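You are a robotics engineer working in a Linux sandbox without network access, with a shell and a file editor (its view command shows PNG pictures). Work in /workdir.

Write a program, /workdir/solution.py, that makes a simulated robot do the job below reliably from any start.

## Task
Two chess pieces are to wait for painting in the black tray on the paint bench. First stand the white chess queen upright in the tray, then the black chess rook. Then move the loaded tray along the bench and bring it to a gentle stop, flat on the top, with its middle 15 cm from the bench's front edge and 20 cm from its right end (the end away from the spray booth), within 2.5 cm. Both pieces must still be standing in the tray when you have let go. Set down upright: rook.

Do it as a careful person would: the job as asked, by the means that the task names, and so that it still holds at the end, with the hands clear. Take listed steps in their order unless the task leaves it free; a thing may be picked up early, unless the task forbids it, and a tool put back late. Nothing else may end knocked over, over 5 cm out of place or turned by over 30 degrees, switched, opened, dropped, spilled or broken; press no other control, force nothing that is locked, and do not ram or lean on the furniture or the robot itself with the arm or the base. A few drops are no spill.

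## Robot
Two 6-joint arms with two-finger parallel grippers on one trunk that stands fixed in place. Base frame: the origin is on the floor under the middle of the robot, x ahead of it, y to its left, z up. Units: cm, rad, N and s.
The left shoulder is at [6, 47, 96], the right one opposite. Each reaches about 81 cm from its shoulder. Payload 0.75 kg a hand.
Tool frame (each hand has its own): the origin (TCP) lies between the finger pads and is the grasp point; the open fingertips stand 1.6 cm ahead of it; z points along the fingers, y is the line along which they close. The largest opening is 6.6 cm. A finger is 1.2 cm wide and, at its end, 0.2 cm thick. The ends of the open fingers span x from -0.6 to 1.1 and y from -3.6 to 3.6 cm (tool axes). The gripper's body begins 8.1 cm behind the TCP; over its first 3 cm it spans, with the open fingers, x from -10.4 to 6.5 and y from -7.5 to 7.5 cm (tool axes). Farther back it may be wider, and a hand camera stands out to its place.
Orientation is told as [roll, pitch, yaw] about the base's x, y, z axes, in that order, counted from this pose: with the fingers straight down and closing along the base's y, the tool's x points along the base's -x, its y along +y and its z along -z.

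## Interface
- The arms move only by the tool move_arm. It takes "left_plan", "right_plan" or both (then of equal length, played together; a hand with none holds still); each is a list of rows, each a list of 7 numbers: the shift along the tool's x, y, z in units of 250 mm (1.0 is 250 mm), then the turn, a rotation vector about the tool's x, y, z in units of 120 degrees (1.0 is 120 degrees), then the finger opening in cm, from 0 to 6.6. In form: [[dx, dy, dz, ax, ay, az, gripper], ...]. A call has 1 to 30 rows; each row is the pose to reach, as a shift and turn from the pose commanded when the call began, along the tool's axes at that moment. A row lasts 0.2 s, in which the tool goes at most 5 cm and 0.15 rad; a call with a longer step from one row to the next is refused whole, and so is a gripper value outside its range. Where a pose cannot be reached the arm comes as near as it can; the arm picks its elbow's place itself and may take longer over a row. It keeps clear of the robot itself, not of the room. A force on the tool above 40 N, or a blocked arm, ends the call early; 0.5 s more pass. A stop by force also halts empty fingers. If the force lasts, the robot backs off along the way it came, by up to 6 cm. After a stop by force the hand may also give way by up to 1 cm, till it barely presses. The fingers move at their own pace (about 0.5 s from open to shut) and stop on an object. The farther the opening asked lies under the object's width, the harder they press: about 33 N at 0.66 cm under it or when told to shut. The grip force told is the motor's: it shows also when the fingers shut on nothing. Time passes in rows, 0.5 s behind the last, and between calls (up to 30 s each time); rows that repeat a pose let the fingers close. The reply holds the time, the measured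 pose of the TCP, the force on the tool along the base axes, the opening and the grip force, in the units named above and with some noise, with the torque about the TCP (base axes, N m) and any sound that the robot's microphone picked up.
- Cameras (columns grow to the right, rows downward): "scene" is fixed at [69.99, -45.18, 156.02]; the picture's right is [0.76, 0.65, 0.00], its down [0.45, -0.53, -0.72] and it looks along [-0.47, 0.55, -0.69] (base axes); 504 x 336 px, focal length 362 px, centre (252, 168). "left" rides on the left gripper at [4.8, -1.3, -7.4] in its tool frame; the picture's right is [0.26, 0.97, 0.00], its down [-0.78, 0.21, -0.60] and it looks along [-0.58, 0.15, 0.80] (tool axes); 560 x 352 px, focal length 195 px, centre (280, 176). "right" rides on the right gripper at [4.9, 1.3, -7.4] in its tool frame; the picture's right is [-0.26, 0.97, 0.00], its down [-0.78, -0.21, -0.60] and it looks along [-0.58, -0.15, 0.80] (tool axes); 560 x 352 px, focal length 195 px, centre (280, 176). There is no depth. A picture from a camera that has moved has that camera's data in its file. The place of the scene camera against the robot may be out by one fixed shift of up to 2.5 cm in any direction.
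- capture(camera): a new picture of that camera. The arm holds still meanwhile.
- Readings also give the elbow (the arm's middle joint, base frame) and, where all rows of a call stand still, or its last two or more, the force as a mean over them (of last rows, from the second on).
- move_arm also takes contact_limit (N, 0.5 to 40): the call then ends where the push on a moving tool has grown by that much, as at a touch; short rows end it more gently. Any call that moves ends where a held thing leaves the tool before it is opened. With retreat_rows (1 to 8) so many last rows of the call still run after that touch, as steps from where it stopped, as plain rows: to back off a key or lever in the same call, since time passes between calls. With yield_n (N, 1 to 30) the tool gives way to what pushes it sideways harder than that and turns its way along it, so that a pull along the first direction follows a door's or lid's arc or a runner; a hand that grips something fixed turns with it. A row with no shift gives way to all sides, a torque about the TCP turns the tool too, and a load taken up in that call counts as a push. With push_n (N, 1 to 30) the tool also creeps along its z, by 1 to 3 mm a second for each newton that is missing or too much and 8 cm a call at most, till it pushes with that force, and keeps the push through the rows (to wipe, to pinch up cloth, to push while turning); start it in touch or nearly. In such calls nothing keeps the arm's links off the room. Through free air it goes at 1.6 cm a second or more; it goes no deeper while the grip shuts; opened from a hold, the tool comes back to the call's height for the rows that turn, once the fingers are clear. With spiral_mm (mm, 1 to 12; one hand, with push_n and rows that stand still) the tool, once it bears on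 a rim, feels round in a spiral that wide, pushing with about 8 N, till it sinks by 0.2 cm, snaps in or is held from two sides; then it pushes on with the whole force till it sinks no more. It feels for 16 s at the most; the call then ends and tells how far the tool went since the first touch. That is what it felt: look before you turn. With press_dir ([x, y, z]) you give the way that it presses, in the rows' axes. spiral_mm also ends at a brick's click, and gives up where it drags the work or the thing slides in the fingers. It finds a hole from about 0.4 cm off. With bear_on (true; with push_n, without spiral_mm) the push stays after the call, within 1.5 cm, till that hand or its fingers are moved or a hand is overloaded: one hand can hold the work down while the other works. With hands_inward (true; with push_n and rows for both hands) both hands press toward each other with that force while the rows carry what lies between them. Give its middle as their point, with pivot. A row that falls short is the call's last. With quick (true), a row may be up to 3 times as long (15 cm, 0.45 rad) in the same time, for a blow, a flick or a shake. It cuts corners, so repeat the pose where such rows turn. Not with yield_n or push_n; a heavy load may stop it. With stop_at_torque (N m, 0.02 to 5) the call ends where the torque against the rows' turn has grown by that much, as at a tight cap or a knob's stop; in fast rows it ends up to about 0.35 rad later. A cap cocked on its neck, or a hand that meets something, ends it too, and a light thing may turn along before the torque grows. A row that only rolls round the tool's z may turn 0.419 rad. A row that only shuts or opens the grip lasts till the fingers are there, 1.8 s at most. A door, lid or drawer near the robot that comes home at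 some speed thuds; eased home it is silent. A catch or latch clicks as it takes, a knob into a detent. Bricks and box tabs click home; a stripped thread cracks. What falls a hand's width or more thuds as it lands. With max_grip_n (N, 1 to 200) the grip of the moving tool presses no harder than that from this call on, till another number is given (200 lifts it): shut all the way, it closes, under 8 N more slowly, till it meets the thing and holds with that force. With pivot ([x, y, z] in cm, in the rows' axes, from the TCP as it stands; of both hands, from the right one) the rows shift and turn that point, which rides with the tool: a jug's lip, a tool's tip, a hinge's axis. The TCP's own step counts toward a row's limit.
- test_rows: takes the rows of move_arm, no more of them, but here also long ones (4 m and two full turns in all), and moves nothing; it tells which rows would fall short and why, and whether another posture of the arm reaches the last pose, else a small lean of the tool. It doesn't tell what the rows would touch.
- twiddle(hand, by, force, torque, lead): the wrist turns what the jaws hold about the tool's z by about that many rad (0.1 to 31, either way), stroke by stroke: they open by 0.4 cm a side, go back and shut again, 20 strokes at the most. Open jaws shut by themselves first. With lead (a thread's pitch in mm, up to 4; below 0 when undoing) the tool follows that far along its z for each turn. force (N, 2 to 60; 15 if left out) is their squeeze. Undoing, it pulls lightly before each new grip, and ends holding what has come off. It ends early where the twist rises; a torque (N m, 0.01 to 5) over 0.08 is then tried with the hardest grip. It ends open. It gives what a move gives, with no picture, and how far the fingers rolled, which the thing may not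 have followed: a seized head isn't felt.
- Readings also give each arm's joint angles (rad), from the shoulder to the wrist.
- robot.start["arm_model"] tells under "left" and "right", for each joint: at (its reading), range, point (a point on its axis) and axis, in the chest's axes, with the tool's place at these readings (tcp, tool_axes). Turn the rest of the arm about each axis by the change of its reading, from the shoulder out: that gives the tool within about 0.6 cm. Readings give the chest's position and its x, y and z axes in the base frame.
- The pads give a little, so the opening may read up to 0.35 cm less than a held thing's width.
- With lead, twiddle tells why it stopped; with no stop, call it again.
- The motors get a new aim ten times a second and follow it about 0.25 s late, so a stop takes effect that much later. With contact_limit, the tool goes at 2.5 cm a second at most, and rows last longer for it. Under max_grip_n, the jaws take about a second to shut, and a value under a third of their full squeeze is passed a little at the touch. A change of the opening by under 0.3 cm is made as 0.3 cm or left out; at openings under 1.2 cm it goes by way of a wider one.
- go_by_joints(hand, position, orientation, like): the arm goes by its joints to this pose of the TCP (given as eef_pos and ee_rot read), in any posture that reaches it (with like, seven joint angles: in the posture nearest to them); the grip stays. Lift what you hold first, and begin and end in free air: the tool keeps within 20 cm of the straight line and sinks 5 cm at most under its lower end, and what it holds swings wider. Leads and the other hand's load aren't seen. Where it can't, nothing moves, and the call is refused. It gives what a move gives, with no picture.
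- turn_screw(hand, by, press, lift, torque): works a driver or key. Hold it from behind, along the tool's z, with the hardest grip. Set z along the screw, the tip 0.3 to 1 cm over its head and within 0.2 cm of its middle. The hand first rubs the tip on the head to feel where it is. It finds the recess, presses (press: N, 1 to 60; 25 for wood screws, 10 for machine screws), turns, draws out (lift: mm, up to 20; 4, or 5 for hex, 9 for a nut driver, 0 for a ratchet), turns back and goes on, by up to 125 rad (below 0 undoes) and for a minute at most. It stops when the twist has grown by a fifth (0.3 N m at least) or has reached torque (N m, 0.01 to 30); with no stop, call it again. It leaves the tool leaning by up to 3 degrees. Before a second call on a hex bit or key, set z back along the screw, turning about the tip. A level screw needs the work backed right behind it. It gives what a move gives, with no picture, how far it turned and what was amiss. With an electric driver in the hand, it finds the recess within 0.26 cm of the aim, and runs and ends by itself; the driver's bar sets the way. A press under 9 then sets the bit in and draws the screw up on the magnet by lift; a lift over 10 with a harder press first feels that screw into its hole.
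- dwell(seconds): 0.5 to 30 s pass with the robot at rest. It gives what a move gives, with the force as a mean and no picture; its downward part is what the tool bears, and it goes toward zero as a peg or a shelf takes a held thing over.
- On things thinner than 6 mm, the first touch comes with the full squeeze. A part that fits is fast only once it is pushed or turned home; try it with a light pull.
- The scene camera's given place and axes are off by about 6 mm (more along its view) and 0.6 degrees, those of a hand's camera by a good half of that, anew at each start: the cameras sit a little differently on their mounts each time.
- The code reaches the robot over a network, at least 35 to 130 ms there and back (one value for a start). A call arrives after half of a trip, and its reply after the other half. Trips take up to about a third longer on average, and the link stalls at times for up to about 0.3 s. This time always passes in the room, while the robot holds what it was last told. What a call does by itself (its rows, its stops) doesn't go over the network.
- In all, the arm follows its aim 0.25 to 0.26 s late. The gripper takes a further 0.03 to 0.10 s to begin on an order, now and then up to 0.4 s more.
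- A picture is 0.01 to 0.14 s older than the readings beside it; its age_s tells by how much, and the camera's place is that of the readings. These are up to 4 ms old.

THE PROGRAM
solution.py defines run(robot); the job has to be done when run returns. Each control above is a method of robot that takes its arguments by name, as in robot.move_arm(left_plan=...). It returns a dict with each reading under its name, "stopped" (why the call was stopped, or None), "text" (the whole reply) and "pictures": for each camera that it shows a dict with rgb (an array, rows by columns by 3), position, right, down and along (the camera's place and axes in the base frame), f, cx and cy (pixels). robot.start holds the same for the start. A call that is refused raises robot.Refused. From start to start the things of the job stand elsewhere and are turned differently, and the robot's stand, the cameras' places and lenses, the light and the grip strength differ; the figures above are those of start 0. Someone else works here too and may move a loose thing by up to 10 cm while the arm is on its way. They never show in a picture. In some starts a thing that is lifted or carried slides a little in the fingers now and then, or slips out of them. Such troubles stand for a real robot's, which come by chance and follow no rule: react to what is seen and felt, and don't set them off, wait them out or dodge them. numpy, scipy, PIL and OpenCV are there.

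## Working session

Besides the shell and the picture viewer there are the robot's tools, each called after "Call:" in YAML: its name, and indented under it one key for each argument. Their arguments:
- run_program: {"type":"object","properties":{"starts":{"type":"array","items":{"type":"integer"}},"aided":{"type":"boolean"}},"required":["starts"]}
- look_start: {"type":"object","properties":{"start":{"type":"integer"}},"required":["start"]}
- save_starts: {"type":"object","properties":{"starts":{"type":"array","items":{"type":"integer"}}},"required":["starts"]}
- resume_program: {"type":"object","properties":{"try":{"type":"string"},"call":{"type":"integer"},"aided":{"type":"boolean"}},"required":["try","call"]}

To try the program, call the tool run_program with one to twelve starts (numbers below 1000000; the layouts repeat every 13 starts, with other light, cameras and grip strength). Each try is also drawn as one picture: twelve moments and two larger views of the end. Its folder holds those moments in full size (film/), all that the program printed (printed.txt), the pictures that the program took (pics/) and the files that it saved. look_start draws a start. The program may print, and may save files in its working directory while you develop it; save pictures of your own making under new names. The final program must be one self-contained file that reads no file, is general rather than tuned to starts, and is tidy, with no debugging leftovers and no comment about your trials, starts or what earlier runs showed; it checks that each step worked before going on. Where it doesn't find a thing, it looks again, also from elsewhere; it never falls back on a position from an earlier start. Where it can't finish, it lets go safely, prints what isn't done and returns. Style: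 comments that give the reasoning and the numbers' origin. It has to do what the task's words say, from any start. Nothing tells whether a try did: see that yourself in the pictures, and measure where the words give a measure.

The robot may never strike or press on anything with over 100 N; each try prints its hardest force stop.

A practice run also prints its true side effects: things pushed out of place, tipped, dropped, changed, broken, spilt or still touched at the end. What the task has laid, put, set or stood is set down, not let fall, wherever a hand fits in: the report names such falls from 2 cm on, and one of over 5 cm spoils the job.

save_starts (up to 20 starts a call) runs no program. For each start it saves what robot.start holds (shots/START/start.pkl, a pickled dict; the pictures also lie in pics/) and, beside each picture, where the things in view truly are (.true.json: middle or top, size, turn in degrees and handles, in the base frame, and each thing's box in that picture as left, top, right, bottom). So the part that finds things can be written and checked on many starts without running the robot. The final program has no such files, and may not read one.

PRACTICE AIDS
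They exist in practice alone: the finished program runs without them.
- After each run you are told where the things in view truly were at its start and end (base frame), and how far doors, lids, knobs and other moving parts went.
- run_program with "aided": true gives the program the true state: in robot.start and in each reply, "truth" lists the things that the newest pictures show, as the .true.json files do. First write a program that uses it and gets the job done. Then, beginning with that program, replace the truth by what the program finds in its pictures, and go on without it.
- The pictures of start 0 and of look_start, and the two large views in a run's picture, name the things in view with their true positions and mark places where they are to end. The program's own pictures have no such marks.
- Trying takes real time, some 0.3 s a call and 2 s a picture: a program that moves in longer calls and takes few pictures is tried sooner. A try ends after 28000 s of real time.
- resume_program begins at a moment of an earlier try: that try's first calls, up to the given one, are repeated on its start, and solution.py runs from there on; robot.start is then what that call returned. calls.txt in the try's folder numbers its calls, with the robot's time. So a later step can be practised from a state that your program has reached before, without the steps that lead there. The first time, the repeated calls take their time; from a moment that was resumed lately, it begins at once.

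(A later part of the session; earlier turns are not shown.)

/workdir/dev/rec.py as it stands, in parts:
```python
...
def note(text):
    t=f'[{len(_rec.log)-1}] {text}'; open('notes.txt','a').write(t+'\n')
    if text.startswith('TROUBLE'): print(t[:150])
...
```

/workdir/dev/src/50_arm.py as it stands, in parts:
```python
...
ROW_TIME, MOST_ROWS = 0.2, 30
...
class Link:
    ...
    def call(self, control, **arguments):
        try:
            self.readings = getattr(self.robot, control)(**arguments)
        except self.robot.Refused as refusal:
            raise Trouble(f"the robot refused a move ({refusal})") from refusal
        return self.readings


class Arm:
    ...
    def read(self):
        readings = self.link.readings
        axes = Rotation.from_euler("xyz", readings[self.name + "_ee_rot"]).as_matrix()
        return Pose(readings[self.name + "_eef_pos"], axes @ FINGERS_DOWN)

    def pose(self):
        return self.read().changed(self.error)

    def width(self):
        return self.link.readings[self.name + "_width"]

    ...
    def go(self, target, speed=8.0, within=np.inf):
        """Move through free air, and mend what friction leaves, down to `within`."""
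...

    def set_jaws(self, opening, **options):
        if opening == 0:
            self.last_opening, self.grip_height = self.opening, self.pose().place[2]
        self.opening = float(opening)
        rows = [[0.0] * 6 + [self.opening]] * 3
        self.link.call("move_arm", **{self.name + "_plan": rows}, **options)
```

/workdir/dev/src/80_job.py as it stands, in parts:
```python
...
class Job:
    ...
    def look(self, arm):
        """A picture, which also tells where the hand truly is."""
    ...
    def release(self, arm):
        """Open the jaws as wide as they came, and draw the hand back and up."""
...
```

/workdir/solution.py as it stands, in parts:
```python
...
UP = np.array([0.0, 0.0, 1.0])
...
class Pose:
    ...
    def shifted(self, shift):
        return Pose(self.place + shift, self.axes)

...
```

```bash
cd /workdir/dev; cat src/60_room.py src/70_scene.py src/75_plan.py
```

```text
# ------------------------------------------------------------------------ room to move in

def hand_points(width):
    """Points on the fingers and on the front of the gripper's body, in tool axes."""
    back = np.arange(0, 8, 0.6)[:, None]
    near, far = TIP_NEAR + back * EDGE_NEAR, TIP_FAR + back * EDGE_FAR
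    edges = np.vstack([near, far, near * [1, 0, 1], far * [1, 0, 1] + near * [0, 1, 0]])
    body = np.array(list(itertools.product(
        np.linspace(-10.4, 6.5, 12), np.linspace(-7.5, 7.5, 11), (-8.1, -11.0))))
    return np.vstack([on_finger(edges, -1, width), on_finger(edges, 1, width), body])


def solid_points(thing):
    """Points on a thing's surface; for the tray, on its walls alone."""
    return thing.rings[::2, ::3].reshape(-1, 3)


def clutter(views, on_top, things):
    """Points in whatever else stands on the bench: where no view sees wood through it."""
    solid, points = on_top.copy(), []
    wholes = {view: view.free for view in views}
    frees = {view: view.uncovered(things, 9) for view in views}
    for height in np.arange(0.5, 12, 0.75):
        wood, weights = overhead(wholes, lambda view: view.wood, height)
        shown = overhead(wholes, frees.get, height)[0] > 0.5
        solid &= (shown & (weights > 0)).any(0) & ~((wood > 0.5) & (weights > 0)).any(0)
        # Specks under a cm across are stains and seams.
        solid = cv2.morphologyEx(solid.astype(np.uint8), cv2.MORPH_OPEN, np.ones((4, 4))) > 0
        points.append(GRID[::2, ::2][solid[::2, ::2]] + height * UP)
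    return np.vstack(points)


class Room:
    """What a hand, and what it holds, has to keep away from."""

    def __init__(self, clutter_points, things):
        points = [clutter_points, [[0, 0, 0]]] + [t.pose(solid_points(t)) for t in things]
        self.tree = cKDTree(np.vstack(points))

    def gaps(self, poses, points):
        """The least distance that these points of the hand keep in each pose, up to 3 cm."""
        placed = np.array([pose(points) for pose in poses])
        return self.tree.query(placed, distance_upper_bound=3.0)[0].min(1).clip(0, 3)


# ------------------------------------------------------------------------------- the scene

# A fit in the right place is marked 0.6 to 0.9; one on stains or shadows under 0.3.
GOOD_MARK, POOR_MARK = 0.45, 0.3
# The task says 15 cm from the front edge and 20 from the right end. The lip that the cameras
# see juts 1 cm beyond the bench's nominal front, and 15.5 is near enough to 15 from either.
GOAL = np.array([15.5, 20.0, 0.0])
SLOT = 2.6    # the pieces stand this far from the tray's middle: 2.6 cm apart, 3.6 from the walls
LYING = 95 * DEG    # the tilt of a piece on its side, as its head is the thinner end


class Scene:
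    """What is known of the bench and of the things on it."""

    def __init__(self):
        self.map = GrainMap()
        self.tray = Tray()
        self.queen = Piece("queen", "white", QUEEN_PROFILE, 4.5)
        self.rook = Piece("rook", "dark", ROOK_PROFILE, 4.0)
        self.things = [self.tray, self.queen, self.rook]
        self.corner, self.clutter = None, np.zeros((0, 3))

    def chart(self, views):
        self.map = GrainMap()
        self.map.build(views)
        self.map.on_top = self.inside_edges(GRID, find_corner(views)) > 0.75
        self.map.adjust(views, 3)
        self.corner = find_corner(views)

    def inside_edges(self, points, corner=None):
        """How far points are from the nearer of the front edge and the right end."""
        return (corner or self.corner).inverse()(points)[..., :2].min(-1)

    def inside_tray(self, point):
        """How far a point is inside the tray's walls; below 0 outside them."""
        if self.tray.pose is None:
            return -np.inf
        across, along = np.abs(self.tray.pose.inverse()(point)[:2])
        return min(TRAY_WIDTH / 2 - across, TRAY_LENGTH / 2 - along) - TRAY_WALL

    def floor_under(self, point):
        return np.array([point[0], point[1], TOP + TRAY_FLOOR * (self.inside_tray(point) > 0)])

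    def let_rest(self, piece, pose):
        """Expect a piece that is let go in this pose to stand or lie right below."""
        rest = (0.0, 0.0) if piece.upright(pose) else (bearing(pose.axes[:, 2]), LYING)
        piece.pose = piece.resting(self.floor_under(piece.middle(pose)), *rest)

    def stands_in_tray(self, piece):
        """Upright, with about a cm between its foot and the walls."""
        return piece.upright() and self.inside_tray(piece.pose.place) > 2.2

    def tray_miss(self):
        return (self.corner(GOAL) - self.tray.pose.place) * [1, 1, 0]

    def others(self, *but):
        return [thing for thing in self.things if thing not in but and thing.pose is not None]

    def room(self, *but):
        return Room(self.clutter, self.others(*but))

    def slots(self, piece):
        """Places in the tray that leave the fingers room beside the other piece."""
        other = self.rook if piece is self.queen else self.queen
        shares = [(0, -1), (0, 1), (0.5, -1.4), (-0.5, -1.4), (0.5, 1.4), (-0.5, 1.4)]
        places = self.tray.pose([[SLOT * x, SLOT * y, TRAY_FLOOR] for x, y in shares])
        gaps = cKDTree(other.pose(solid_points(other))).query(places + UP)[0]
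        return list(places[gaps > 3.0][:2])

    def free_places(self, piece, badness):
        """Some good places on the bare bench, 4 cm clear of all else and well off its edges."""
        places, best = GRID[::8, ::8].reshape(-1, 3), []
        places = places[self.inside_edges(places) > 9]
        gaps = self.room(piece).tree.query(places + UP, distance_upper_bound=9)[0]
        for place in sorted(places[gaps > 5.3], key=badness):
            if len(best) < 5 and all(np.linalg.norm(place - other) > 5 for other in best):
                best.append(place)
        return best

    # Fitting

    def usable(self, thing, views):
        """The pixels of each view that can show a thing's outline."""
        hiding = self.others(thing) if thing.cue == "dark" else []
        return {view: view.uncovered(hiding, 5) * view.backdrop for view in views}

    def best_fit(self, thing, views, poses, spread):
        """The best fit from any of these poses: the pose, its mark, and how well it is seen."""
        if thing is self.rook and self.inside_tray(thing.middle(poses[0])) > 0:
            # From farther than 30 cm the rook's shading is lost in the grain of the picture.
            method, frees = thing.by_shading, {
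                view: view.uncovered(self.others(thing, self.tray), 5)
                * self.tray.floor_pixels(view) for view in views
                if np.linalg.norm(view.camera().place - self.tray.pose.place) < 30}
        else:
            method, frees = thing.by_outline, self.usable(thing, views)
        rough = sorted((thing.fit(frees, method, pose, spread, (1.0,)) for pose in poses),
                       key=lambda fit: -fit[1] * fit[2])
        return max((thing.fit(frees, method, pose, spread, (0.25, 0.08))
                    for pose, _, _ in rough[:3]), key=lambda fit: fit[1] * fit[2])

    def refit(self, thing, views, cm):
        round_ = thing is not self.tray and thing.upright()
        return self.best_fit(thing, views, [thing.pose], on_bench_spread(0 if round_ else 5, cm))

    def follow(self, thing, views, cm=0.6):
        """Measure a thing anew near its last place; returns whether it is there."""
        pose, mark, shown = self.refit(thing, views, cm)
        note(f"follow {thing.name} {(pose.place - thing.pose.place)[:2]} {mark:.2f} shown {shown:.2f}")
        if mark > GOOD_MARK:
            thing.pose = pose
        return mark > GOOD_MARK

    def has_moved(self, thing, view):
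        """Whether this one view shows plainly that a thing is no longer at its place."""
        if np.linalg.norm(view.camera().place - thing.middle()) > 40:
            return False
        pose, mark, shown = self.refit(thing, [view], 0.4)
        note(f"glance {thing.name} {(pose.place - thing.pose.place)[:2]} {mark:.2f} shown {shown:.2f}")
        return shown > 0.5 and (mark < POOR_MARK or mark > GOOD_MARK and np.linalg.norm(
            thing.middle(pose) - thing.middle()) > 1.5)

    def find_tray(self, views):
        places = blobs({view: view.free for view in views}, "dark", 2.0, 12.0, self.map.on_top, 2)
        poses = [Pose(place, turn(angle * DEG * UP)) for place in places for angle in (-60, 0, 60)]
        pose, mark, shown = self.best_fit(self.tray, views, poses, on_bench_spread(25, 2))
        return Pose(pose.place, turn(wrap(bearing(pose.axes[:, 0]), np.pi) * UP)), mark, shown

    def find_piece(self, piece, views, places):
        """The best fit near these places: standing, else lying, else propped on something."""
        floors, fits = [self.floor_under(place) for place in places], []
        for tilts, spread in (([0.0], on_bench_spread(0, 1.2)), ([LYING], on_bench_spread(20, 1.2)),
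                              ([60 * DEG, 125 * DEG], np.r_[0, 12 * DEG, 20 * DEG, 1.2, 1.2, 0.3])):
            poses = [piece.resting(floor, heading * DEG, tilt) for floor in floors
                     for tilt in tilts for heading in (range(0, 360, 45) if tilt else [0])]
            fits.append(self.best_fit(piece, views, poses, spread))
            note(f"  hypothesis {tilts[0] / DEG:.0f} {piece.middle(fits[-1][0])} {fits[-1][1]:.2f} shown {fits[-1][2]:.2f}")
            if fits[-1][1] > 0.65:
                break
        return max(fits, key=lambda fit: fit[1])

    def find(self, thing, views):
        """Search the whole top; returns whether the thing was found."""
        if thing is self.tray:
            pose, mark, shown = self.find_tray(views)
        else:
            places = blobs(self.usable(thing, views), thing.cue, 1.2, 3.0, self.map.on_top, 4)
            places = [p for p in places if thing is self.queen or self.inside_tray(p) < 0]
            pose, mark, shown = self.find_piece(thing, views, places or [self.corner(GOAL)])
            if mark < GOOD_MARK and thing is self.rook and self.tray.pose is not None:
                places = self.tray.pose([[x, y, 0] for x in (-1.8, 1.8) for y in (-4, 0, 4)])
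                pose, mark, shown = self.find_piece(thing, views, places)
        note(f"find {thing.name} {thing.middle(pose)} axis {pose.axes[:, 2]} {mark:.2f} shown {shown:.2f}")
        # One view alone cannot tell a standing piece from a lying one.
        found = mark > GOOD_MARK and shown > 1.2
        if found:
            thing.pose = pose
        return found

    def missing(self, things, views):
        """Measure things anew, near their last places or else anywhere; returns those not seen."""
        return [thing for thing in things
                if not (thing.pose and self.follow(thing, views) or self.find(thing, views))]


# -------------------------------------------------------------------------------- planning

PAD = np.array([0.22, 0.0, 0.0])    # the middle of the pads, in tool axes
LOOK_BACK = 7.0       # the hand comes and goes along its fingers, from this far back
LOOK_HEIGHT = 12.0    # fingers this high are well over the tray and the pieces
PIECE_OPENING = 4.6   # 1.3 cm to spare on each side of a head, and slim enough between pieces
WALL_OPENING = 2.6    # 1 cm to spare on each side of the tray's wall
CARRY_HEIGHT = TRAY_HEIGHT + 1.6    # low, but over the rim even if the piece slides a little
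LEAST_GAP = 0.6
LEANS = np.array([5, 15, 25, 35, 45, 55, 62, 68]) * DEG
# To stand a lying piece up, the hand has to pitch by 95 degrees. From the outer two of these
# leans, its body keeps 2.5 cm over the bench both before and after.
LYING_LEANS = np.array([-33, -15, 5, 25, 47]) * DEG


def backed(hand, distance=LOOK_BACK):
    return hand.shifted(-distance * hand.axes[:, 2])


def lean_of(hand):
    return np.arctan2(-hand.axes[2, 0], -hand.axes[2, 2])


def cheapest(options):
    """Of pairs of cost and plan, the one that costs least."""
    return min(options, key=lambda option: option[0], default=(np.inf, None))


def cost_of(arm, room, hand, width, lift=CARRY_HEIGHT):
    """How awkward it is to work in this pose and to come and go; infinite if it can't be done."""
    poses = [hand, backed(hand, LOOK_BACK / 2), backed(hand), hand.shifted(lift * UP)]
    strain = max(arm.strain(pose) for pose in poses)
    if strain > MOST_STRAIN:
        return np.inf
    points = hand_points(width)
    gap = room.gaps(poses, points).min()
    if gap < LEAST_GAP or hand(points[points[:, 2] < -4])[:, 2].min() < TOP + 1:
        return np.inf
    # At 25 degrees of lean the camera sees a piece from the side, and the body is still high.
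    off = abs(lean_of(hand) / DEG - 25)
    return strain ** 2 + (3 - gap) ** 2 / 3 + (off / 40) ** 2 + min((off / 27) ** 6, 2)


def grips(piece, lean):
    """Poses of a hand with this lean that have the piece's head between the pads."""
    head, floor = piece.pose(piece.head * UP), piece.pose(piece.rings)[..., 2].min()
    along = bearing(piece.pose.axes[:, 2])
    for heading in np.arange(24) * 15 * DEG if piece.upright() else (along, along + np.pi):
        axes = hand_axes(heading, lean)
        hand = Pose(head - axes @ PAD, axes)
        # The tips stay 0.25 cm over the floor. A flat hand is for reaching far, and gains
        # 0.8 cm more by gripping with the tips.
        too_deep = (floor + 0.25 - hand([TIP_NEAR, TIP_FAR])[:, 2].min()) / np.cos(lean)
        yield backed(hand, max(too_deep, 0.8 * (lean > 60 * DEG)))


def plan_put(arm, room, piece, hold, places, tilt):
    """The cost, and the hand's pose for setting the held piece down at one of the places."""
    hands = [(0.3 * rank, piece.resting(place, spin * 15 * DEG, tilt) @ hold.inverse())
             for rank, place in enumerate(places) for spin in range(24)]
    return cheapest((extra + cost_of(arm, room, hand, PIECE_OPENING), hand)
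                    for extra, hand in hands)


def plan_move(arms, room, piece, places, tilt):
    """The cost, and the easiest arm and grip for bringing a piece to one of the places."""
    plans = []
    for arm, lean in itertools.product(arms, LEANS if piece.upright() else LYING_LEANS):
        cost, pick = cheapest((cost_of(arm, room, hand, PIECE_OPENING), hand)
                              for hand in grips(piece, lean))
        if cost < np.inf:
            cost += plan_put(arm, room, piece, pick.inverse() @ piece.pose, places, tilt)[0]
            plans.append((cost, (arm, pick)))
    return cheapest(plans)


def plan_slide(arms, scene, way):
    """The cost, and the easiest arm and pinch on the middle of a wall to slide the tray so."""
    tray, plans = scene.tray.pose, []
    with_pieces, without = scene.room(scene.tray), scene.room(*scene.things)
    for arm, quarter, side, lean in itertools.product(arms, range(4), (-1, 1), LEANS[:5]):
        axes = hand_axes(quarter * np.pi / 2, lean)
        wall = side * axes[:, 1] * (np.array([TRAY_WIDTH, TRAY_LENGTH, 0]) - TRAY_WALL) / 2
        # The tips go 1.7 cm down the wall, which leaves 0.9 cm over the tray's floor.
        tips = wall + (TRAY_HEIGHT - 1.7 + 0.5 * np.sin(lean)) * UP
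        pinch = tray @ Pose(tips - axes @ (TIP_NEAR + TIP_FAR) / 2, axes)
        cost = (cost_of(arm, with_pieces, pinch, WALL_OPENING, 0)
                + cost_of(arm, without, pinch.shifted(way), WALL_OPENING, 0))
        # Off the line of the tray's middle, the drag would twist the wall in the pads.
        lever = abs(np.cross(tray.axes @ wall, way)[2]) / np.linalg.norm(way)
        plans.append((cost + lever / 8, (arm, pinch)))
    return cheapest(plans)


def plan_lookouts(arms, point):
    """An arm, and poses from which its camera sees a place steeply from three sides."""
    plans, spot = [], np.r_[point[:2], TOP]
    for arm in arms:
        sides = []
        for heading in bearing(spot - arm.shoulder) + np.array([-50, 0, 50]) * DEG:
            poses = [backed(Pose(spot, hand_axes(heading, lean)), LOOK_HEIGHT / np.cos(lean))
                     for lean in LEANS[1:6]]
            sides.append(cheapest((arm.strain(pose) ** 2 + 2 * lean_of(pose), pose)
                                  for pose in poses if arm.strain(pose) < 0.8))
        cost = sum(min(cost, 5) for cost, _ in sides) + np.linalg.norm(arm.pose().place - spot) / 40
        plans.append((cost, (arm, [pose for _, pose in sides if pose])))
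    return cheapest(plans)[1]


def plan_path(arm, room, end, points, lifts, allowed=lambda place: True):
    """Waypoints to a pose: the straight way, or a higher one, or one round a corner."""
    start, plans = arm.pose(), []
    aside = np.cross(UP, level(bearing(end.place - start.place)))
    middle = start.toward(end, 0.5)
    # In a wide turn, the shorter way round may lead through the wrist's stop.
    wide = np.linalg.norm(start.change_to(end)[:3]) > 100 * DEG
    if wide:
        heading = bearing(middle.place - arm.shoulder) + (arm.twist(start) + arm.twist(end)) / 2
        middle.axes = hand_axes(heading, (lean_of(start) + lean_of(end)) / 2)
    for lift, swerve in itertools.product(lifts, (0, -4, 4, -8, 8, -13, 13)):
        way = [start, start.shifted(lift * UP), middle.shifted(lift * UP + swerve * aside),
               end.shifted(lift * UP), end]
        poses = [a.toward(b, share) for a, b in zip(way, way[1:])
                 for share in np.arange(0, 1, 1 / np.linalg.norm(b.place - a.place).clip(1))]
        if swerve == lift == 0 or (allowed(way[2]) and max(map(arm.strain, poses[1:])) < np.inf):
            # Each cm of the way counts by how much nearer than 2.5 cm it comes to anything.
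            near = np.sum((2.5 - room.gaps(poses, points)).clip(0) ** 4) / 10
            plans.append((near + 0.7 * lift + 0.1 * abs(swerve),
                          list(itertools.compress(way[1:], [lift, swerve or wide, lift, True]))))
    return cheapest(plans)[1]
```

```bash
cd /workdir/dev; cat src/80_job.py; echo ------; cat rec.py fault.py lib.py ev2.py tl.py sh.py; ls /workdir /workdir/*/ | head -80
```

```text
# --------------------------------------------------------------------------------- the job

# Where the left hand takes its first pictures (x, y, height over the top, heading in degrees);
# the right hand mirrors them. They overlap, and the last two look out over the bench's edges.
SURVEY = [(24, 28, 21, -35), (27, 12, 20, -35), (41, 14, 17, -35), (45, 20, 17, -80)]
PARK = (22, 36, 20, -35)
# Further places to look at for a missing thing, from the top's front right corner.
ELSEWHERE = [(12, 20, 0), (12, 45, 0), (28, 12, 0), (28, 35, 0)]
GRIP_FORCE = 20.0    # N; firm enough to drag the tray, far from harming solid plastic
# What the opening reads on a piece's head (1.8 to 2 cm thick) and on the tray's wall (0.5).
ON_HEAD, ON_WALL = (1.1, 2.4), (0.15, 1.1)
NEAR_ENOUGH = 0.8    # of the task's 2.5 cm, the rest is kept for errors in measuring
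MOST_STEPS, MOST_TROUBLES = 16, 7


class Job:
    def __init__(self, robot):
        self.robot, self.link = robot, Link(robot)
        self.arms = [Arm(self.link, name) for name in ("left", "right")]
        self.scene = Scene()

    # Looking

    @staticmethod
    def station(arm, x, y, height, heading):
        return Pose([x, arm.side * y, TOP + height], hand_axes(arm.side * heading * DEG, 10 * DEG))

    def picture(self, arm):
        return View(self.robot.capture(camera=arm.name)["pictures"][arm.name], arm)

    def look(self, arm):
        """A picture, which also tells where the hand truly is."""
        view = self.picture(arm).classify()
        if self.scene.map.locate(view):
            if view.agree < 25 or np.linalg.norm((view.error - arm.error)[3:]) > 0.5: note(f"look {arm.name} agree {view.agree} d {(view.error - arm.error)[:3] / DEG} {(view.error - arm.error)[3:]}")
            arm.error = view.error
        else: note("look not located")
        view.backdrop = self.scene.map.backdrop(view)
        return view

    def look_from(self, arm, poses):
        views = []
        for pose in poses:
            self.travel(arm, pose)
            if arm.opening < WIDE_OPEN:
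                arm.set_jaws(WIDE_OPEN)
            views.append(self.look(arm))
        return views

    def inspect(self, point):
        return self.look_from(*plan_lookouts(self.arms, point))

    def first_views(self, farther):
        """Pictures from the stations, moved so much farther out; the map is made of them."""
        for arm in self.arms:
            hand = arm.pose()
            arm.set_jaws(WIDE_OPEN)
            arm.go(Pose([PARK[0], hand.place[1], TOP + PARK[2]], hand.axes), 15)
            arm.go(self.station(arm, *PARK), 15)
        views = []
        for arm in self.arms:
            own = []
            for x, *rest in SURVEY:
                arm.go(self.station(arm, x + farther, *rest), 15)
                own.append(self.picture(arm))
            arm.go(self.station(arm, *PARK), 15)
            calibrate_mount(arm, own)
            views += [view.classify() for view in own]
        self.scene.chart(views)
        for view in views[::-1]:
            view.arm.error, view.backdrop = view.error, self.scene.map.backdrop(view)
        note(f"corner {self.scene.corner.place} {bearing(self.scene.corner.axes[:, 0]) / DEG:.1f}")
        return views

    def survey(self, attempt):
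        """Find all things, and whatever else stands on the bench, from the stations."""
        scene = self.scene
        if scene.corner is None:
            views = self.first_views(3 * (attempt % 3))
        else:
            views = [view for arm in self.arms for view in self.look_from(
                arm, [self.station(arm, *station) for station in SURVEY])]
        # In the tray, the black rook shows only from near by.
        close = scene.rook.pose and scene.inside_tray(scene.rook.middle()) > 0
        self.take_stock(scene.things, views + (self.inspect(scene.rook.middle()) if close else []))
        scene.clutter = clutter(views, scene.map.on_top, scene.things)

    def take_stock(self, things, views):
        """Measure things anew in these views; while one is missing, add views from elsewhere."""
        scene = self.scene
        missing = scene.missing(things, views)
        likely = [thing.middle() for thing in dict.fromkeys([*missing, scene.tray]) if thing.pose]
        for place in [*likely, *scene.corner(ELSEWHERE)]:
            if missing:
                views = views + self.inspect(place)
                missing = scene.missing(missing, views)
        if missing:
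            raise Trouble(f"the {missing[0].name} is not to be seen")

    def check(self, arm, but=None):
        """A look in which no thing may have moved; someone else works here too."""
        view = self.look(arm)
        for thing in self.scene.others(but):
            if self.scene.has_moved(thing, view):
                raise Trouble(f"the {thing.name} is not where it was")
        return view

    def aim_at(self, piece, arm, cm):
        """Measure a piece right before the hand, where the camera sees it best."""
        view = self.check(arm, but=piece)
        if piece is self.scene.rook and self.scene.inside_tray(piece.middle()) > 0:
            return    # one view of it is less sure there than the several before
        if not self.scene.follow(piece, [view], cm):
            raise Trouble(f"the {piece.name} is not where it was")

    # Moving

    def travel(self, arm, target):
        """Take the empty hand to a pose, with the other one out of the way."""
        other = self.arms[arm is self.arms[0]]
        for mover, end in ((other, self.station(other, *PARK)), (arm, target)):
            if mover is arm or np.linalg.norm(other.pose().place - end.place) > 5:
                for pose in plan_path(mover, self.scene.room(), end, hand_points(mover.opening),
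                                      (0, 2, 4, 7)):
                    mover.go(pose, 12)

    def grip(self, arm, widths, what):
        arm.set_jaws(0, max_grip_n=GRIP_FORCE)
        note(f"grip {arm.width()}")
        if not widths[0] < arm.width() < widths[1]:
            raise Trouble(f"the jaws shut to {arm.width():.1f} cm on {what}")

    def touch_down(self, arm, hand):
        """Lower the hand to where what it holds should touch, and on until it is held up.

        Joint friction hides so light a touch in the force reading, but the soft arm then stays
        short of its aim, and 0.5 cm of that press with only a few N.
        """
        target = hand.shifted(-0.5 * UP)
        for _ in range(3):
            stopped = arm.glide(target, 1.5, contact_limit=30)
            short = arm.pose().place[2] - target.place[2]
            note(f"touch {arm.pose().place - hand.place} short {short:.2f} F {self.link.readings[arm.name + '_force']} w {arm.width()} {stopped}")
            if stopped or short > 0.25:
                return
            target = target.shifted(-0.4 * UP)

    def release(self, arm):
        """Open the jaws as wide as they came, and draw the hand back and up."""
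        arm.set_jaws(arm.opening or arm.last_opening)
        if arm.pose().place[2] < TOP + LOOK_HEIGHT - 4:
            arm.go(backed(arm.pose()), 6)
            self.look(arm)
        rise = TOP + LOOK_HEIGHT - 2 - arm.pose().place[2]
        if rise > 0.5:
            arm.go(arm.pose().shifted(rise * UP), 8)

    def pick_up(self, piece, arm, pick):
        """Grip a piece; returns its pose in the hand."""
        hold = pick.inverse() @ piece.pose
        self.travel(arm, backed(pick))
        arm.set_jaws(PIECE_OPENING)
        self.aim_at(piece, arm, 0.6)
        arm.go(piece.pose @ hold.inverse(), 6, 0.25)
        self.aim_at(piece, arm, 0.3)
        miss = arm.pose().place - (piece.pose @ hold.inverse()).place
        note(f"at pick {miss} F {self.link.readings[arm.name + '_force']}")
        if np.linalg.norm(miss) > 1.0:
            raise Trouble(f"the hand has missed the {piece.name}")
        hold = arm.pose().inverse() @ piece.pose
        hold.place[1] -= hold(piece.head * UP)[1]    # the jaws draw it to their middle
        self.grip(arm, ON_HEAD, f"the {piece.name}")
        return hold

    def carry(self, piece, arm, hold, put):
        """Take the held piece to above the place where the hand has this pose."""
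        scene = self.scene

        def lifted(hand):
            return hand.shifted((TOP + CARRY_HEIGHT - (hand @ hold)(piece.rings)[..., 2].min()) * UP)

        arm.go(lifted(arm.pose()), 5, 0.4)
        points = np.vstack([hand_points(arm.width()), hold(solid_points(piece))])
        for pose in plan_path(arm, scene.room(piece), lifted(put), points, (0, 2.5),
                              lambda hand: scene.inside_edges(hand.place) > 5):
            self.still_held(piece, arm)
            arm.go(pose, 7)
        self.still_held(piece, arm)

    def still_held(self, piece, arm):
        if arm.width() < ON_HEAD[0]:
            raise Trouble(f"the {piece.name} has slipped out of the fingers")

    def set_down(self, piece, arm, hold, put):
        arm.go(put.shifted(1.3 * UP), 4)
        self.touch_down(arm, put)
        self.scene.let_rest(piece, arm.pose() @ hold)
        self.release(arm)

    def move_piece(self, piece, arm, pick, places, tilt=0.0):
        scene = self.scene
        note(f"plan {piece.name} {arm.name} lean {lean_of(pick) / DEG:.0f} head {bearing(pick.axes[:, 1]) / DEG - 90:.0f} strain {arm.strain(pick):.2f} tilt {tilt:.1f}")
        planned = pick.inverse() @ piece.pose
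        put = plan_put(arm, scene.room(piece), piece, planned, places, tilt)[1]
        hold = self.pick_up(piece, arm, pick)
        pick, put = arm.pose(), put @ planned @ hold.inverse()
        note(f"put lean {lean_of(put) / DEG:.0f} head {bearing(put.axes[:, 1]) / DEG - 90:.0f} strain {arm.strain(put):.2f} at {(put @ hold).place}")
        try:
            self.carry(piece, arm, hold, put)
            piece.pose = arm.pose() @ hold
            self.check(arm, but=piece)
        except Trouble:
            scene.let_rest(piece, arm.pose() @ hold)
            if arm.width() > ON_HEAD[0]:    # where it came from, there is room for it
                self.carry(piece, arm, hold, pick)
                self.set_down(piece, arm, hold, pick)
            raise
        self.set_down(piece, arm, hold, put)
        near = [thing for thing in scene.things if scene.inside_tray(piece.middle()) > 0
                and scene.inside_tray(thing.middle()) > 0] or [piece]
        self.take_stock(near, self.inspect(piece.middle()))

    def bring(self, piece):
        """One move of the piece toward standing in the tray.

        It goes by way of the bare bench if it is lying, or if that makes both moves much easier.
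        """
        scene, room = self.scene, self.scene.room(piece)
        spare = scene.free_places(piece, lambda place: max(
            np.linalg.norm(place - arm.shoulder) for arm in self.arms))
        if not piece.upright():
            ways = [(0.0, spare, 0.0), (20.0, spare, LYING)]
        elif spare and np.linalg.norm(spare[0] - piece.pose.place) > 6:
            ways = [(0.0, scene.slots(piece), 0.0), (2.0, spare, 0.0)]
        else:
            ways = [(0.0, scene.slots(piece), 0.0)]
        least, best = np.inf, None
        for extra, places, tilt in ways:
            if extra < least:
                cost, plan = plan_move(self.arms, room, piece, places, tilt)
                note(f"way {extra} cost {cost:.2f}")
                if cost + extra < least:
                    least, best = cost + extra, (*plan, places, tilt)
        if best is None:
            raise Trouble(f"no hand can get at the {piece.name}")
        self.move_piece(piece, *best)

    def slide_tray(self):
        """Pinch a wall and slide the tray: on the top it stays level and cannot be dropped."""
        scene, tray = self.scene, self.scene.tray
        for share in (1, 0.75, 0.5, 0.25):    # a part of the way, if no one arm reaches it all
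            way = scene.tray_miss() * share
            cost, (arm, pinch) = plan_slide(self.arms, scene, way)
            if cost < np.inf:
                break
        else:
            raise Trouble("no hand can get at the tray")
        note(f"slide {arm.name} way {way} cost {cost:.2f} lean {lean_of(pinch) / DEG:.0f} head {bearing(pinch.axes[:, 1]) / DEG - 90:.0f} at {pinch.place - tray.pose.place}")
        self.travel(arm, backed(pinch))
        arm.set_jaws(WALL_OPENING)
        self.check(arm)
        arm.go(pinch, 5, 0.25)
        self.grip(arm, ON_WALL, "the tray's wall")
        note(f"at pinch {arm.pose().place - pinch.place}")
        # Along the wall it is held where the hand has got to; across, the jaws centre it.
        off = (pinch.inverse() @ arm.pose()).place * [1, 0, 1]
        pinch = Pose(pinch(off), arm.pose().axes)
        points = np.vstack([hand_points(arm.width()), (pinch.inverse() @ tray.pose)(
            solid_points(tray))])
        try:
            for pose in plan_path(arm, scene.room(*scene.things), pinch.shifted(way), points, (0,),
                                  lambda hand: scene.inside_edges(hand(points)).min() > 0):
                arm.go(pose, 4)
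            self.look(arm)
            note(f"slid {arm.pose().place - pinch.shifted(way).place} F {self.link.readings[arm.name + '_force']} w {arm.width()}")
            self.touch_down(arm, pinch.shifted(way))
        finally:
            for thing in scene.things:
                thing.pose = thing.pose.shifted((arm.pose().place - pinch.place) * [1, 1, 0])
        self.release(arm)
        self.take_stock(scene.things, self.inspect(tray.middle()))

    # The whole

    def to_do(self):
        """The steps that are still open, in the task's order, each in words and as a call."""
        scene = self.scene
        steps = [(f"stand the {piece.name} in the tray", partial(self.bring, piece))
                 for piece in (scene.queen, scene.rook)
                 if not (piece.pose and scene.stands_in_tray(piece))]
        if not scene.tray.pose or np.linalg.norm(scene.tray_miss()) > NEAR_ENOUGH:
            steps.append(("move the tray to its place", self.slide_tray))
        return steps

    def free_hands(self):
        """Lower a piece that is still held until it rests, let go, and take the hands clear."""
        for arm in self.arms:
            if arm.opening == 0 and arm.width() > ON_HEAD[0]:
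                self.touch_down(arm, arm.pose().shifted((arm.grip_height - arm.pose().place[2]) * UP))
            if arm.opening == 0 or arm.pose().place[2] < TOP + LOOK_HEIGHT - 2:
                self.release(arm)

    def work(self):
        """Step by step, each checked by a look; after any trouble, look at everything anew."""
        troubles, sure = 0, False
        for _ in range(MOST_STEPS):
            try:
                if not sure:
                    self.free_hands()
                    self.survey(troubles)
                    sure = True
                if not self.to_do():
                    break
                self.to_do()[0][1]()
            except Trouble as trouble:
                note(f"TROUBLE {trouble}")
                troubles, sure = troubles + 1, False
                if troubles == MOST_TROUBLES:
                    break
        return sure

    def finish(self):
        self.free_hands()
        for arm in self.arms:
            self.travel(arm, self.station(arm, *PARK))


def run(robot):
    job = Job(robot)
    sure = job.work()
    job.finish()
    for words, _ in job.to_do():
        print(f"Not done: {words}.")
------


# ---- dev only: record every reply
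import pickle as _pickle
np.set_printoptions(linewidth=200,suppress=True,precision=2)
_rec=None
def note(text):
    t=f'[{len(_rec.log)-1}] {text}'; open('notes.txt','a').write(t+'\n')
    if text.startswith('TROUBLE'): print(t[:150])
class _Rec:
    def __init__(s,robot): s._r=robot; s.start=robot.start; s.Refused=robot.Refused; s.log=[('start',{},robot.start)]
    def __getattr__(s,n):
        f=getattr(s._r,n)
        def g(**k):
            r=f(**k); s.log.append((n,k,r)); return r
        return g
_run=run
def run(robot):
    global _rec
    _rec=r=_Rec(robot)
    try: _run(r)
    finally: _pickle.dump(r.log,open('log.pkl','wb'))


# ---- dev only: drop a carried piece, to exercise the recovery
import random as _random
_drop=dict(left=_random.choice([1,2]),done=False)
_get=_Rec.__getattr__
def _faulty(s,n):
    g=_get(s,n)
    if n!='move_arm': return g
    def h(**k):
        a='left' if 'left_plan' in k else 'right'; rows=k[a+'_plan']
        last=[r for _,_,r in s.log if 'left_width' in r][-1]
        if not _drop['done'] and rows[0][6]==0 and 1.1<last[a+'_width']<2.4 and np.linalg.norm(rows[-1][:3])*25>8:
            _drop['left']-=1
            if _drop['left']==0:
                _drop['done']=True
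                j=max(5,int(len(rows)*_random.choice([_random.uniform(.1,.7),1.0]))); rows=[list(r) for r in rows[:j]]
                ang=_random.choice([0,25,40,-30])*DEG
                for q in range(6):
                    r=list(rows[j-1]); r[3:6]=turn_vector(turn(np.array(r[3:6])*120*DEG)@turn([0,-ang*(q+1)/6,0]))/(120*DEG); r=[float(x) for x in r]; rows.append(r)
                rows=rows[:30]
                note(f'FAULT drop after {j} rows, tilt {ang/DEG:.0f}')
                g(**{a+'_plan':rows})
                g(**{a+'_plan':[[0.]*6+[3.6]]*3})
                r=dict(g(**{a+'_plan':[[0.]*6+[0.]]*3})); r['stopped']='the held thing left the tool'
                return r
        return g(**k)
    return h
_Rec.__getattr__=_faulty
import glob,pickle,sys,types,time,json
sys.path.insert(0,'/workdir/dev')
for _f in sorted(glob.glob('/workdir/dev/src/*.py')): exec(compile(open(_f).read(),_f,'exec'))
from mont import mont
np.set_printoptions(linewidth=200,suppress=True,precision=2)
def log(run): return pickle.load(open(f'/workdir/runs/{run}/log.pkl','rb'))
class Fake:
    class Refused(Exception): pass
    def __init__(s,L): s.start=L[0][2]
def replay(run):
    """yield (link, arms, list of (index, view)) of a logged run"""
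    L=log(run); link=Link(Fake(L)); arms={n:Arm(link,n) for n in ('left','right')}; V=[]
    for i,(n,k,r) in enumerate(L):
        if 'left_width' in r: link.readings=r
        for c,p in (r.get('pictures') or {}).items():
            if c in arms:
                v=View(p,arms[c]); v.index=i; v.raw=p['rgb']; v.truth={t['name']:t for t in r.get('truth',[])}; V.append(v)
    return L,link,arms,V
def u8(a): return (np.clip(a,0,1)*255).astype('u1')
note=print
def restore(run,upto=10**9):
    """survey + locate every later view; cached"""
    import os
    L,link,arms,V=replay(run); V=[v for v in V if 0<v.index<=upto]; S=V[:2*len(SURVEY)]
    for a in arms.values(): calibrate_mount(a,[v for v in S if v.arm is a])
    for v in V: v.classify()
    sc=Scene(); f=f'/tmp/rest_{run}.pkl'
    if os.path.exists(f):
        E,sc.corner=pickle.load(open(f,'rb')); sc.corner=Pose(*sc.corner); sc.map.on_top=sc.inside_edges(GRID)>0.75
        for v,e in zip(V,E): v.error=e
        for v in S: sc.map.add(v)
    else:
        sc.chart(S); last={v.arm:v.error for v in S[::-1]}
        for v in V[len(S):]:
            v.error=last[v.arm]; sc.map.locate(v); last[v.arm]=v.error
        pickle.dump(([v.error for v in V],(sc.corner.place,sc.corner.axes)),open(f,'wb'))
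    for v in V: v.backdrop=sc.map.backdrop(v)
    return L,sc,{v.index:v for v in V},S
def draw(v,th,pose,o=None,col=(255,0,255),z=1):
    o=cv2.resize(v.raw,None,fx=z,fy=z,interpolation=cv2.INTER_CUBIC) if o is None else o
    p,n=outline(v.camera().place,pose(th.rings))
    for q in v.project(p):
        if np.abs(q).max()<2000: cv2.circle(o,tuple(np.rint((q+.5)*z-.5).astype(int)),0 if z==1 else 1,col,-1)
    return o
import sys,glob,pickle,numpy as np
from scipy.spatial.transform import Rotation as R
np.set_printoptions(precision=1,suppress=True)
for d in sorted(glob.glob(f'/workdir/runs/{sys.argv[1]}*')):
    L=pickle.load(open(d+'/log.pkl','rb')); last={}; ev=[]; held={}
    for i,(n,k,r) in enumerate(L):
        if r.get('stopped'): ev.append(f'[{i}] STOP {r["stopped"][:90]}')
        if r.get('sound'): ev.append(f'[{i}] SOUND {r["sound"]}')
        if 'left_width' in r: rd=r
        T={t['name']:t for t in r.get('truth',[])}
        for nm in ('printed queen','printed rook','resin vat','printed mount','sponge'):
            if nm not in T: continue
            c=np.array(T[nm]['centre']); tilt=T[nm].get('tilt',0)
            grip=[a for a in('left','right') if rd[a+'_width']<2.6]
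            if nm in last:
                dd=np.linalg.norm(c-last[nm][0])
                if dd>0.6 and not grip and not last[nm][2]:
                    near=min((np.linalg.norm(np.array(rd[a+'_eef_pos'])-last[nm][0]),a) for a in('left','right'))
                    ev.append(f'[{i}] {nm[-5:]} {last[nm][0]}->{c} hand {near[0]:.0f} t{rd["t"]}')
                if abs(tilt-last[nm][1])>3: ev.append(f'[{i}] {nm[-5:]} tilt {tilt}')
            last[nm]=(c,tilt,grip)
            if grip and 'vat' not in nm:
                a=grip[0]; p=np.array(rd[a+'_eef_pos'])
                if np.linalg.norm(p-c)<4:
                    h=R.from_euler('xyz',rd[a+'_ee_rot']).inv().apply(c-p)
                    if nm in held and np.linalg.norm(h-held[nm])>0.45: ev.append(f'[{i}] {nm[-5:]} slid {h-held[nm]}')
                    held[nm]=h
            elif not grip: held.pop(nm,None)
    print(d.split('/')[-1],len(L),'; '.join(ev))
import pickle,sys,numpy as np
run,lo,hi=sys.argv[1],int(sys.argv[2]),int(sys.argv[3])
L=pickle.load(open(f'/workdir/runs/{run}/log.pkl','rb'))
for i in range(lo,min(hi,len(L))):
    n,k,r=L[i]; T={t['name']:t for t in r.get('truth',[])}
    if n!='move_arm': continue
    a=[x for x in('left','right') if x+'_plan' in k][0]
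    f=lambda m:f"{T[m]['centre']} t{T[m]['tilt']}" if m in T else '-'
    print(i,a[0],len(k[a+'_plan']),r[a+'_eef_pos'],r[a+'_width'],r[a+'_force'],'|T',f('resin vat'),T.get('resin vat',{}).get('yaw'),'Q',f('printed queen'),'R',f('printed rook'),(r['stopped'] or '')[:60])
import sys,glob,numpy as np
from PIL import Image
from mont import mont
run=sys.argv[1]; lo=int(sys.argv[2]); hi=int(sys.argv[3])
fs=[f for f in sorted(glob.glob(f'/workdir/runs/{run}/pics/*.png')) if lo<=int(f.split('/')[-1].split('_')[0])<=hi]
mont([np.array(Image.open(f).convert('RGB')) for f in fs],3,'/workdir/dev/m1.png',[f.split('/')[-1] for f in fs])
/workdir:
dev
pics
runs
shots
solution.py
start0

/workdir/dev/:
a2.py
a3.py
a4.py
a5.py
a6.py
a7.py
a8.py
b1.py
b2.py
b3.py
b4.py
b5.py
b6.py
ba0.py
ba1.py
ba2.py
ba3.py
ba4.py
base.py
c1.py
c10.py
c2.py
c3.py
c4.py
c5.py
c6.py
c7.py
c8.py
c9.py
e1.py
e2.py
e3.py
ev.py
ev2.py
fault.py
lib.py
m1.png
m2.png
mont.py
ortho.py
rec.py
reg.py
sh.py
sheet.py
sheet_a.png
sheet_b.png
src
src_v1
t_reach.py
tl.py
tr.py

/workdir/pics/:

/workdir/runs/:
002_start0
003_start10
007_start0
007_start25
007_start4
007_start45
007_start62
007_start8
008_start10
009_start0
009_start4
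010_start1
010_start11
010_start12
010_start13
010_start2
```

```bash
cd /workdir/runs; ls; grep -h "look " 013*/notes.txt | head -50; grep -h "touch\|slid \|at pi" 013*/notes.txt | head -60; cat /workdir/dev/c10.py
```

```text
002_start0
003_start10
007_start0
007_start25
007_start4
007_start45
007_start62
007_start8
008_start10
009_start0
009_start4
010_start1
010_start11
010_start12
010_start13
010_start2
010_start3
010_start4
010_start5
010_start6
010_start7
010_start8
010_start9
011_start14
011_start15
011_start16
011_start17
011_start18
011_start19
011_start20
011_start21
011_start22
011_start23
011_start24
011_start25
012_start17
013_start17
013_start26
013_start28
013_start33
[27] look right agree 107 d [ 0.08 -0.39 -0.74] [ 0.39 -0.4   0.44]
[41] look right agree 123 d [-0.48  0.63  0.7 ] [-0.05 -0.21 -0.46]
[91] look right agree 127 d [-0.29  0.34  0.85] [-0.19 -0.03 -0.53]
[107] look left agree 72 d [ 1.16 -0.47  1.08] [ 0.32  0.38 -0.13]
[122] look left agree 79 d [-0.4   1.11 -1.17] [-0.36 -0.39  0.2 ]
[127] look left agree 12 d [-0.02 -0.05  0.35] [-0.    0.08  0.09]
[135] look right agree 64 d [-0.28  0.46  0.62] [ 0.11 -0.25 -0.52]
[78] look left agree 18 d [-0.24  0.05  0.29] [ 0.08  0.03 -0.09]
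[27] look left agree 127 d [ 0.26 -0.57  0.71] [0.04 0.41 0.47]
[53] look right agree 13 d [ 0.32 -0.17 -0.  ] [ 0.01  0.02 -0.02]
[73] look left agree 67 d [-0.25  1.07  0.73] [-0.11  0.19  0.58]
[83] look left agree 43 d [ 1.49 -2.28  0.66] [ 0.53  0.19 -0.16]
[98] look left agree 43 d [ 0.49 -0.61  0.16] [0.28 0.21 0.45]
[106] look left agree 6 d [ 2.37 -0.36  6.4 ] [ 1.07 -0.01 -1.34]
[112] look left agree 54 d [-2.72  3.34 -6.99] [-1.79 -0.07  1.05]
[116] look left agree 71 d [-0.31 -1.44  1.7 ] [0.48 0.07 0.41]
[167] look left agree 100 d [ 0.39 -2.15  1.65] [ 0.59 -0.04  0.11]
[181] look left agree 110 d [ 0.51 -1.26  1.41] [0.38 0.41 0.36]
[219] look left agree 63 d [ 0.12 -0.81  1.7 ] [0.31 0.09 0.4 ]
[232] look left agree 100 d [ 0.45 -2.15  1.63] [ 0.59 -0.02  0.14]
[246] look left agree 115 d [ 0.53 -1.27  1.26] [0.37 0.42 0.42]
[284] look left agree 63 d [ 0.11 -0.81  1.7 ] [0.33 0.07 0.41]
[297] look left agree 103 d [ 0.44 -2.11  1.58] [ 0.58 -0.04  0.14]
[311] look left agree 107 d [ 0.5  -1.27  1.28] [0.39 0.45 0.41]
[349] look left agree 59 d [ 0.18 -0.82  1.74] [0.29 0.06 0.43]
[387] look left agree 61 d [ 0.16 -0.83  1.74] [0.28 0.05 0.42]
[400] look left agree 100 d [ 0.4  -2.11  1.57] [ 0.58 -0.04  0.12]
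[414] look left agree 109 d [ 0.54 -1.26  1.28] [0.37 0.42 0.4 ]
[452] look left agree 60 d [ 0.23 -0.83  1.76] [0.28 0.04 0.45]
[465] look left agree 94 d [ 0.45 -2.12  1.63] [ 0.6  -0.03  0.1 ]
[479] look left agree 107 d [ 0.51 -1.3   1.28] [0.34 0.4  0.41]
[29] at pick [-0.01 -0.22 -0.03] F [-14.1, -11.9, -1.7]
[35] touch [ 0.12  0.14 -0.05] short 0.45 F [6.3, 8.1, 10.9] w 1.82 None
[51] at pick [0.05 0.13 0.02] F [-12.4, 13.3, 0.3]
[58] touch [ 0.05 -0.18 -0.04] short 0.46 F [-3.6, 3.4, 7.3] w 1.75 None
[75] at pick [ 0.23 -0.06  0.15] F [-4.7, -2.3, 2.9]
[84] touch [ 0.04  0.08 -0.02] short 0.48 F [1.6, 4.2, 9.4] w 1.61 None
[101] at pick [-0.05  0.03 -0.09] F [-11.8, 13.5, -0.1]
[109] touch [ 0.11 -0.05  0.13] short 0.63 F [2.7, -1.5, 10.6] w 1.71 None
[125] at pinch [-0.19 -0.14 -0.15]
[127] slid [ 0.39  0.39 -0.08] F [-13.0, 24.9, -1.3] w 0.59
[128] touch [ 0.26  0.26 -0.1 ] short 0.40 F [10.1, -11.3, 2.1] w 0.59 None
[30] at pick [ 0.05 -0.03  0.09] F [-6.3, 13.7, -1.4]
[36] touch [ 0.18 -0.1  -0.01] short 0.49 F [10.5, -7.2, 16.0] w 1.75 None
[52] at pick [-0.03 -0.06 -0.1 ] F [-14.6, 25.0, -4.2]
[60] touch [0.22 0.01 0.25] short 0.75 F [3.2, 0.4, 12.7] w 1.56 None
[76] at pinch [ 0.19 -0.03  0.1 ]
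[78] slid [-0.01  0.4  -0.35] F [-7.4, 19.7, -0.1] w 0.61
[79] touch [-0.02 -0.19 -0.36] short 0.14 F [-8.1, 18.7, 0.9] w 0.61 None
[80] touch [ 0.03 -0.31 -0.41] short 0.49 F [3.4, -14.7, 15.1] w 0.57 None
[29] at pick [0.09 0.26 0.08] F [-6.9, 15.3, -0.4]
[36] touch [ 0.18 -0.14 -0.  ] short 0.50 F [-1.6, 2.2, 10.2] w 1.76 None
[52] at pick [ 0.15  0.04 -0.05] F [-9.0, 18.5, -0.7]
[62] touch [ 0.18 -0.16  0.12] short 0.62 F [-0.7, 4.1, 13.7] w 1.6 None
[81] at pinch [ 0.26 -0.25  0.51]
[84] slid [-0.15  0.12 -0.59] F [-2.0, 6.4, 3.3] w 0.59
[85] touch [-0.03 -0.24 -0.61] short -0.11 F [-10.2, 22.2, -1.8] w 0.59 None
[86] touch [-0.1  -0.07 -0.9 ] short -0.00 F [7.9, -17.2, -3.1] w 0.59 None
[87] touch [-0.12 -0.03 -0.91] short 0.39 F [-0.8, -3.5, 9.9] w 0.59 None
[29] at pick [-0.1   0.13 -0.06] F [-14.3, 12.7, -0.8]
[36] touch [ 0.16 -0.04 -0.05] short 0.45 F [1.1, 0.3, 12.3] w 1.75 None
[53] at pick [ 0.18  0.05 -0.09] F [2.1, -0.1, -7.2]
[59] touch [0.06 0.21 0.21] short 0.71 F [3.4, 5.6, 12.9] w 1.67 None
[75] at pick [0.09 0.15 0.03] F [-9.1, 14.9, -0.6]
[85] touch [ 0.2  -0.03  0.06] short 0.56 F [0.1, -1.0, 15.2] w 1.75 None
[103] at pinch [0.21 0.06 0.65]
[106] slid [ 0.94 -0.04 -1.68] F [-7.4, 15.6, -0.9] w 0.57
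[107] touch [-0.24  0.05 -1.3 ] short -0.80 F [8.0, -16.2, -4.7] w 0.57 None
[108] touch [ 0.    0.02 -0.9 ] short 0.00 F [7.5, -15.2, -3.4] w 0.57 None
[109] touch [ 0.03  0.04 -1.01] short 0.29 F [-1.8, 4.4, 0.0] w 0.57 None
from lib import *
rows=[]
for d in sorted(glob.glob('/workdir/runs/011*'))+sorted(glob.glob('/workdir/runs/013*'))[:3]:
    L=log(d.split('/')[-1]); link=Link(Fake(L)); arms={n:Arm(link,n) for n in('left','right')}
    cmd={n:a.read() for n,a in arms.items()}; cj={n:a.joints() for n,a in arms.items()}; mj=dict(cj)
    for n,k,r in L[1:]:
        if n!='move_arm': continue
        link.readings=r; nm='left' if 'left_plan' in k else 'right'; a=arms[nm]; row=np.array(k[nm+'_plan'][-1])
        cmd[nm]=cmd[nm]@Pose(row[:3]*25,turn(row[3:6]*120*DEG))
        m=a.solve(a.read(),a.joints()); c=a.solve(cmd[nm],m); dm=m-mj[nm]
        if np.any(row[:6]!=0) and row[6]>0:
            tool,piv,sp=a.forward(m); lever=[np.linalg.norm((p-a.shoulder)[:2]) for p in(piv[2],piv[4],tool.place)]
            rows.append((d[-7:],nm,(c-m)/DEG,dm/DEG,lever,np.linalg.norm((piv[4]-piv[2])[:2])))
        mj[nm]=m; cj[nm]=c
pickle.dump(rows,open('/tmp/lag.pkl','wb'))
lag=np.array([r[2] for r in rows]); dm=np.array([r[3] for r in rows]); lv=np.array([r[4] for r in rows])
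for j in range(6):
    print('joint',j)
    for lo,hi in((0,20),(20,28),(28,35),(35,42),(42,49),(49,62)):
        k=(lv[:,1]>=lo)&(lv[:,1]<hi); up=k&(dm[:,j]>1); dn=k&(dm[:,j]<-1)
        if up.sum()>3 and dn.sum()>3 and (j in(1,2) or lo in(20,42)): print('  ',lo,up.sum(),dn.sum(),f'half {(np.median(lag[up,j])-np.median(lag[dn,j]))/2:.2f} mid {(np.median(lag[up,j])+np.median(lag[dn,j]))/2:.2f} sd {lag[up,j].std():.2f} {lag[dn,j].std():.2f}')
```

```bash
cd /workdir/dev; cp -r src src_v2; cat > /tmp/ed.py <<'EOF'
import re
def sub(f,a,b,cnt=1):
    p='/workdir/dev/src/'+f; s=open(p).read()
    assert s.count(a)>=1,(f,a)
    assert cnt==0 or s.count(a)==cnt,(f,a,s.count(a))
    open(p,'w').write(s.replace(a,b))
EOF
cat > /tmp/e1.py <<'EOF'
exec(open('/tmp/ed.py').read())
sub('50_arm.py','''    def set_jaws(''','''    def press_down(self, seconds):
        down = [float(value) for value in -UP @ self.pose().axes]
        rows = [[0.0] * 6 + [self.opening]] * int(seconds / ROW_TIME)
        r = self.link.call("move_arm", **{self.name + "_plan": rows}, push_n=3.0, press_dir=down)
        note("push " + r["text"].replace("\\n", " | ")[:1500])
        self.lag = np.zeros(6)
        return r["stopped"]

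    def set_jaws(''')
s=open('/workdir/dev/src/80_job.py').read()
a=s.index("        target = hand.shifted(-0.5 * UP)"); b=s.index("    def release(self, arm)")
s=s[:a]+'''        for _ in range(2):
            before = arm.pose().place
            stopped = arm.press_down(2.0)
            note(f"touch {before - hand.place} -> {arm.pose().place - hand.place} F {self.link.readings[arm.name + '_force']} w {arm.width()} {stopped}")

'''+s[b:]
s=s.replace("arm.go(put.shifted(1.3 * UP), 4)","arm.go(put.shifted(0.8 * UP), 4)")
s=s.replace("            self.look(arm)\n            note(f\"slid","            note(f\"slid")
open('/workdir/dev/src/80_job.py','w').write(s)
EOF
python3 /tmp/e1.py; cat src/*.py rec.py > ../solution.py
```

```text
(no output)
```

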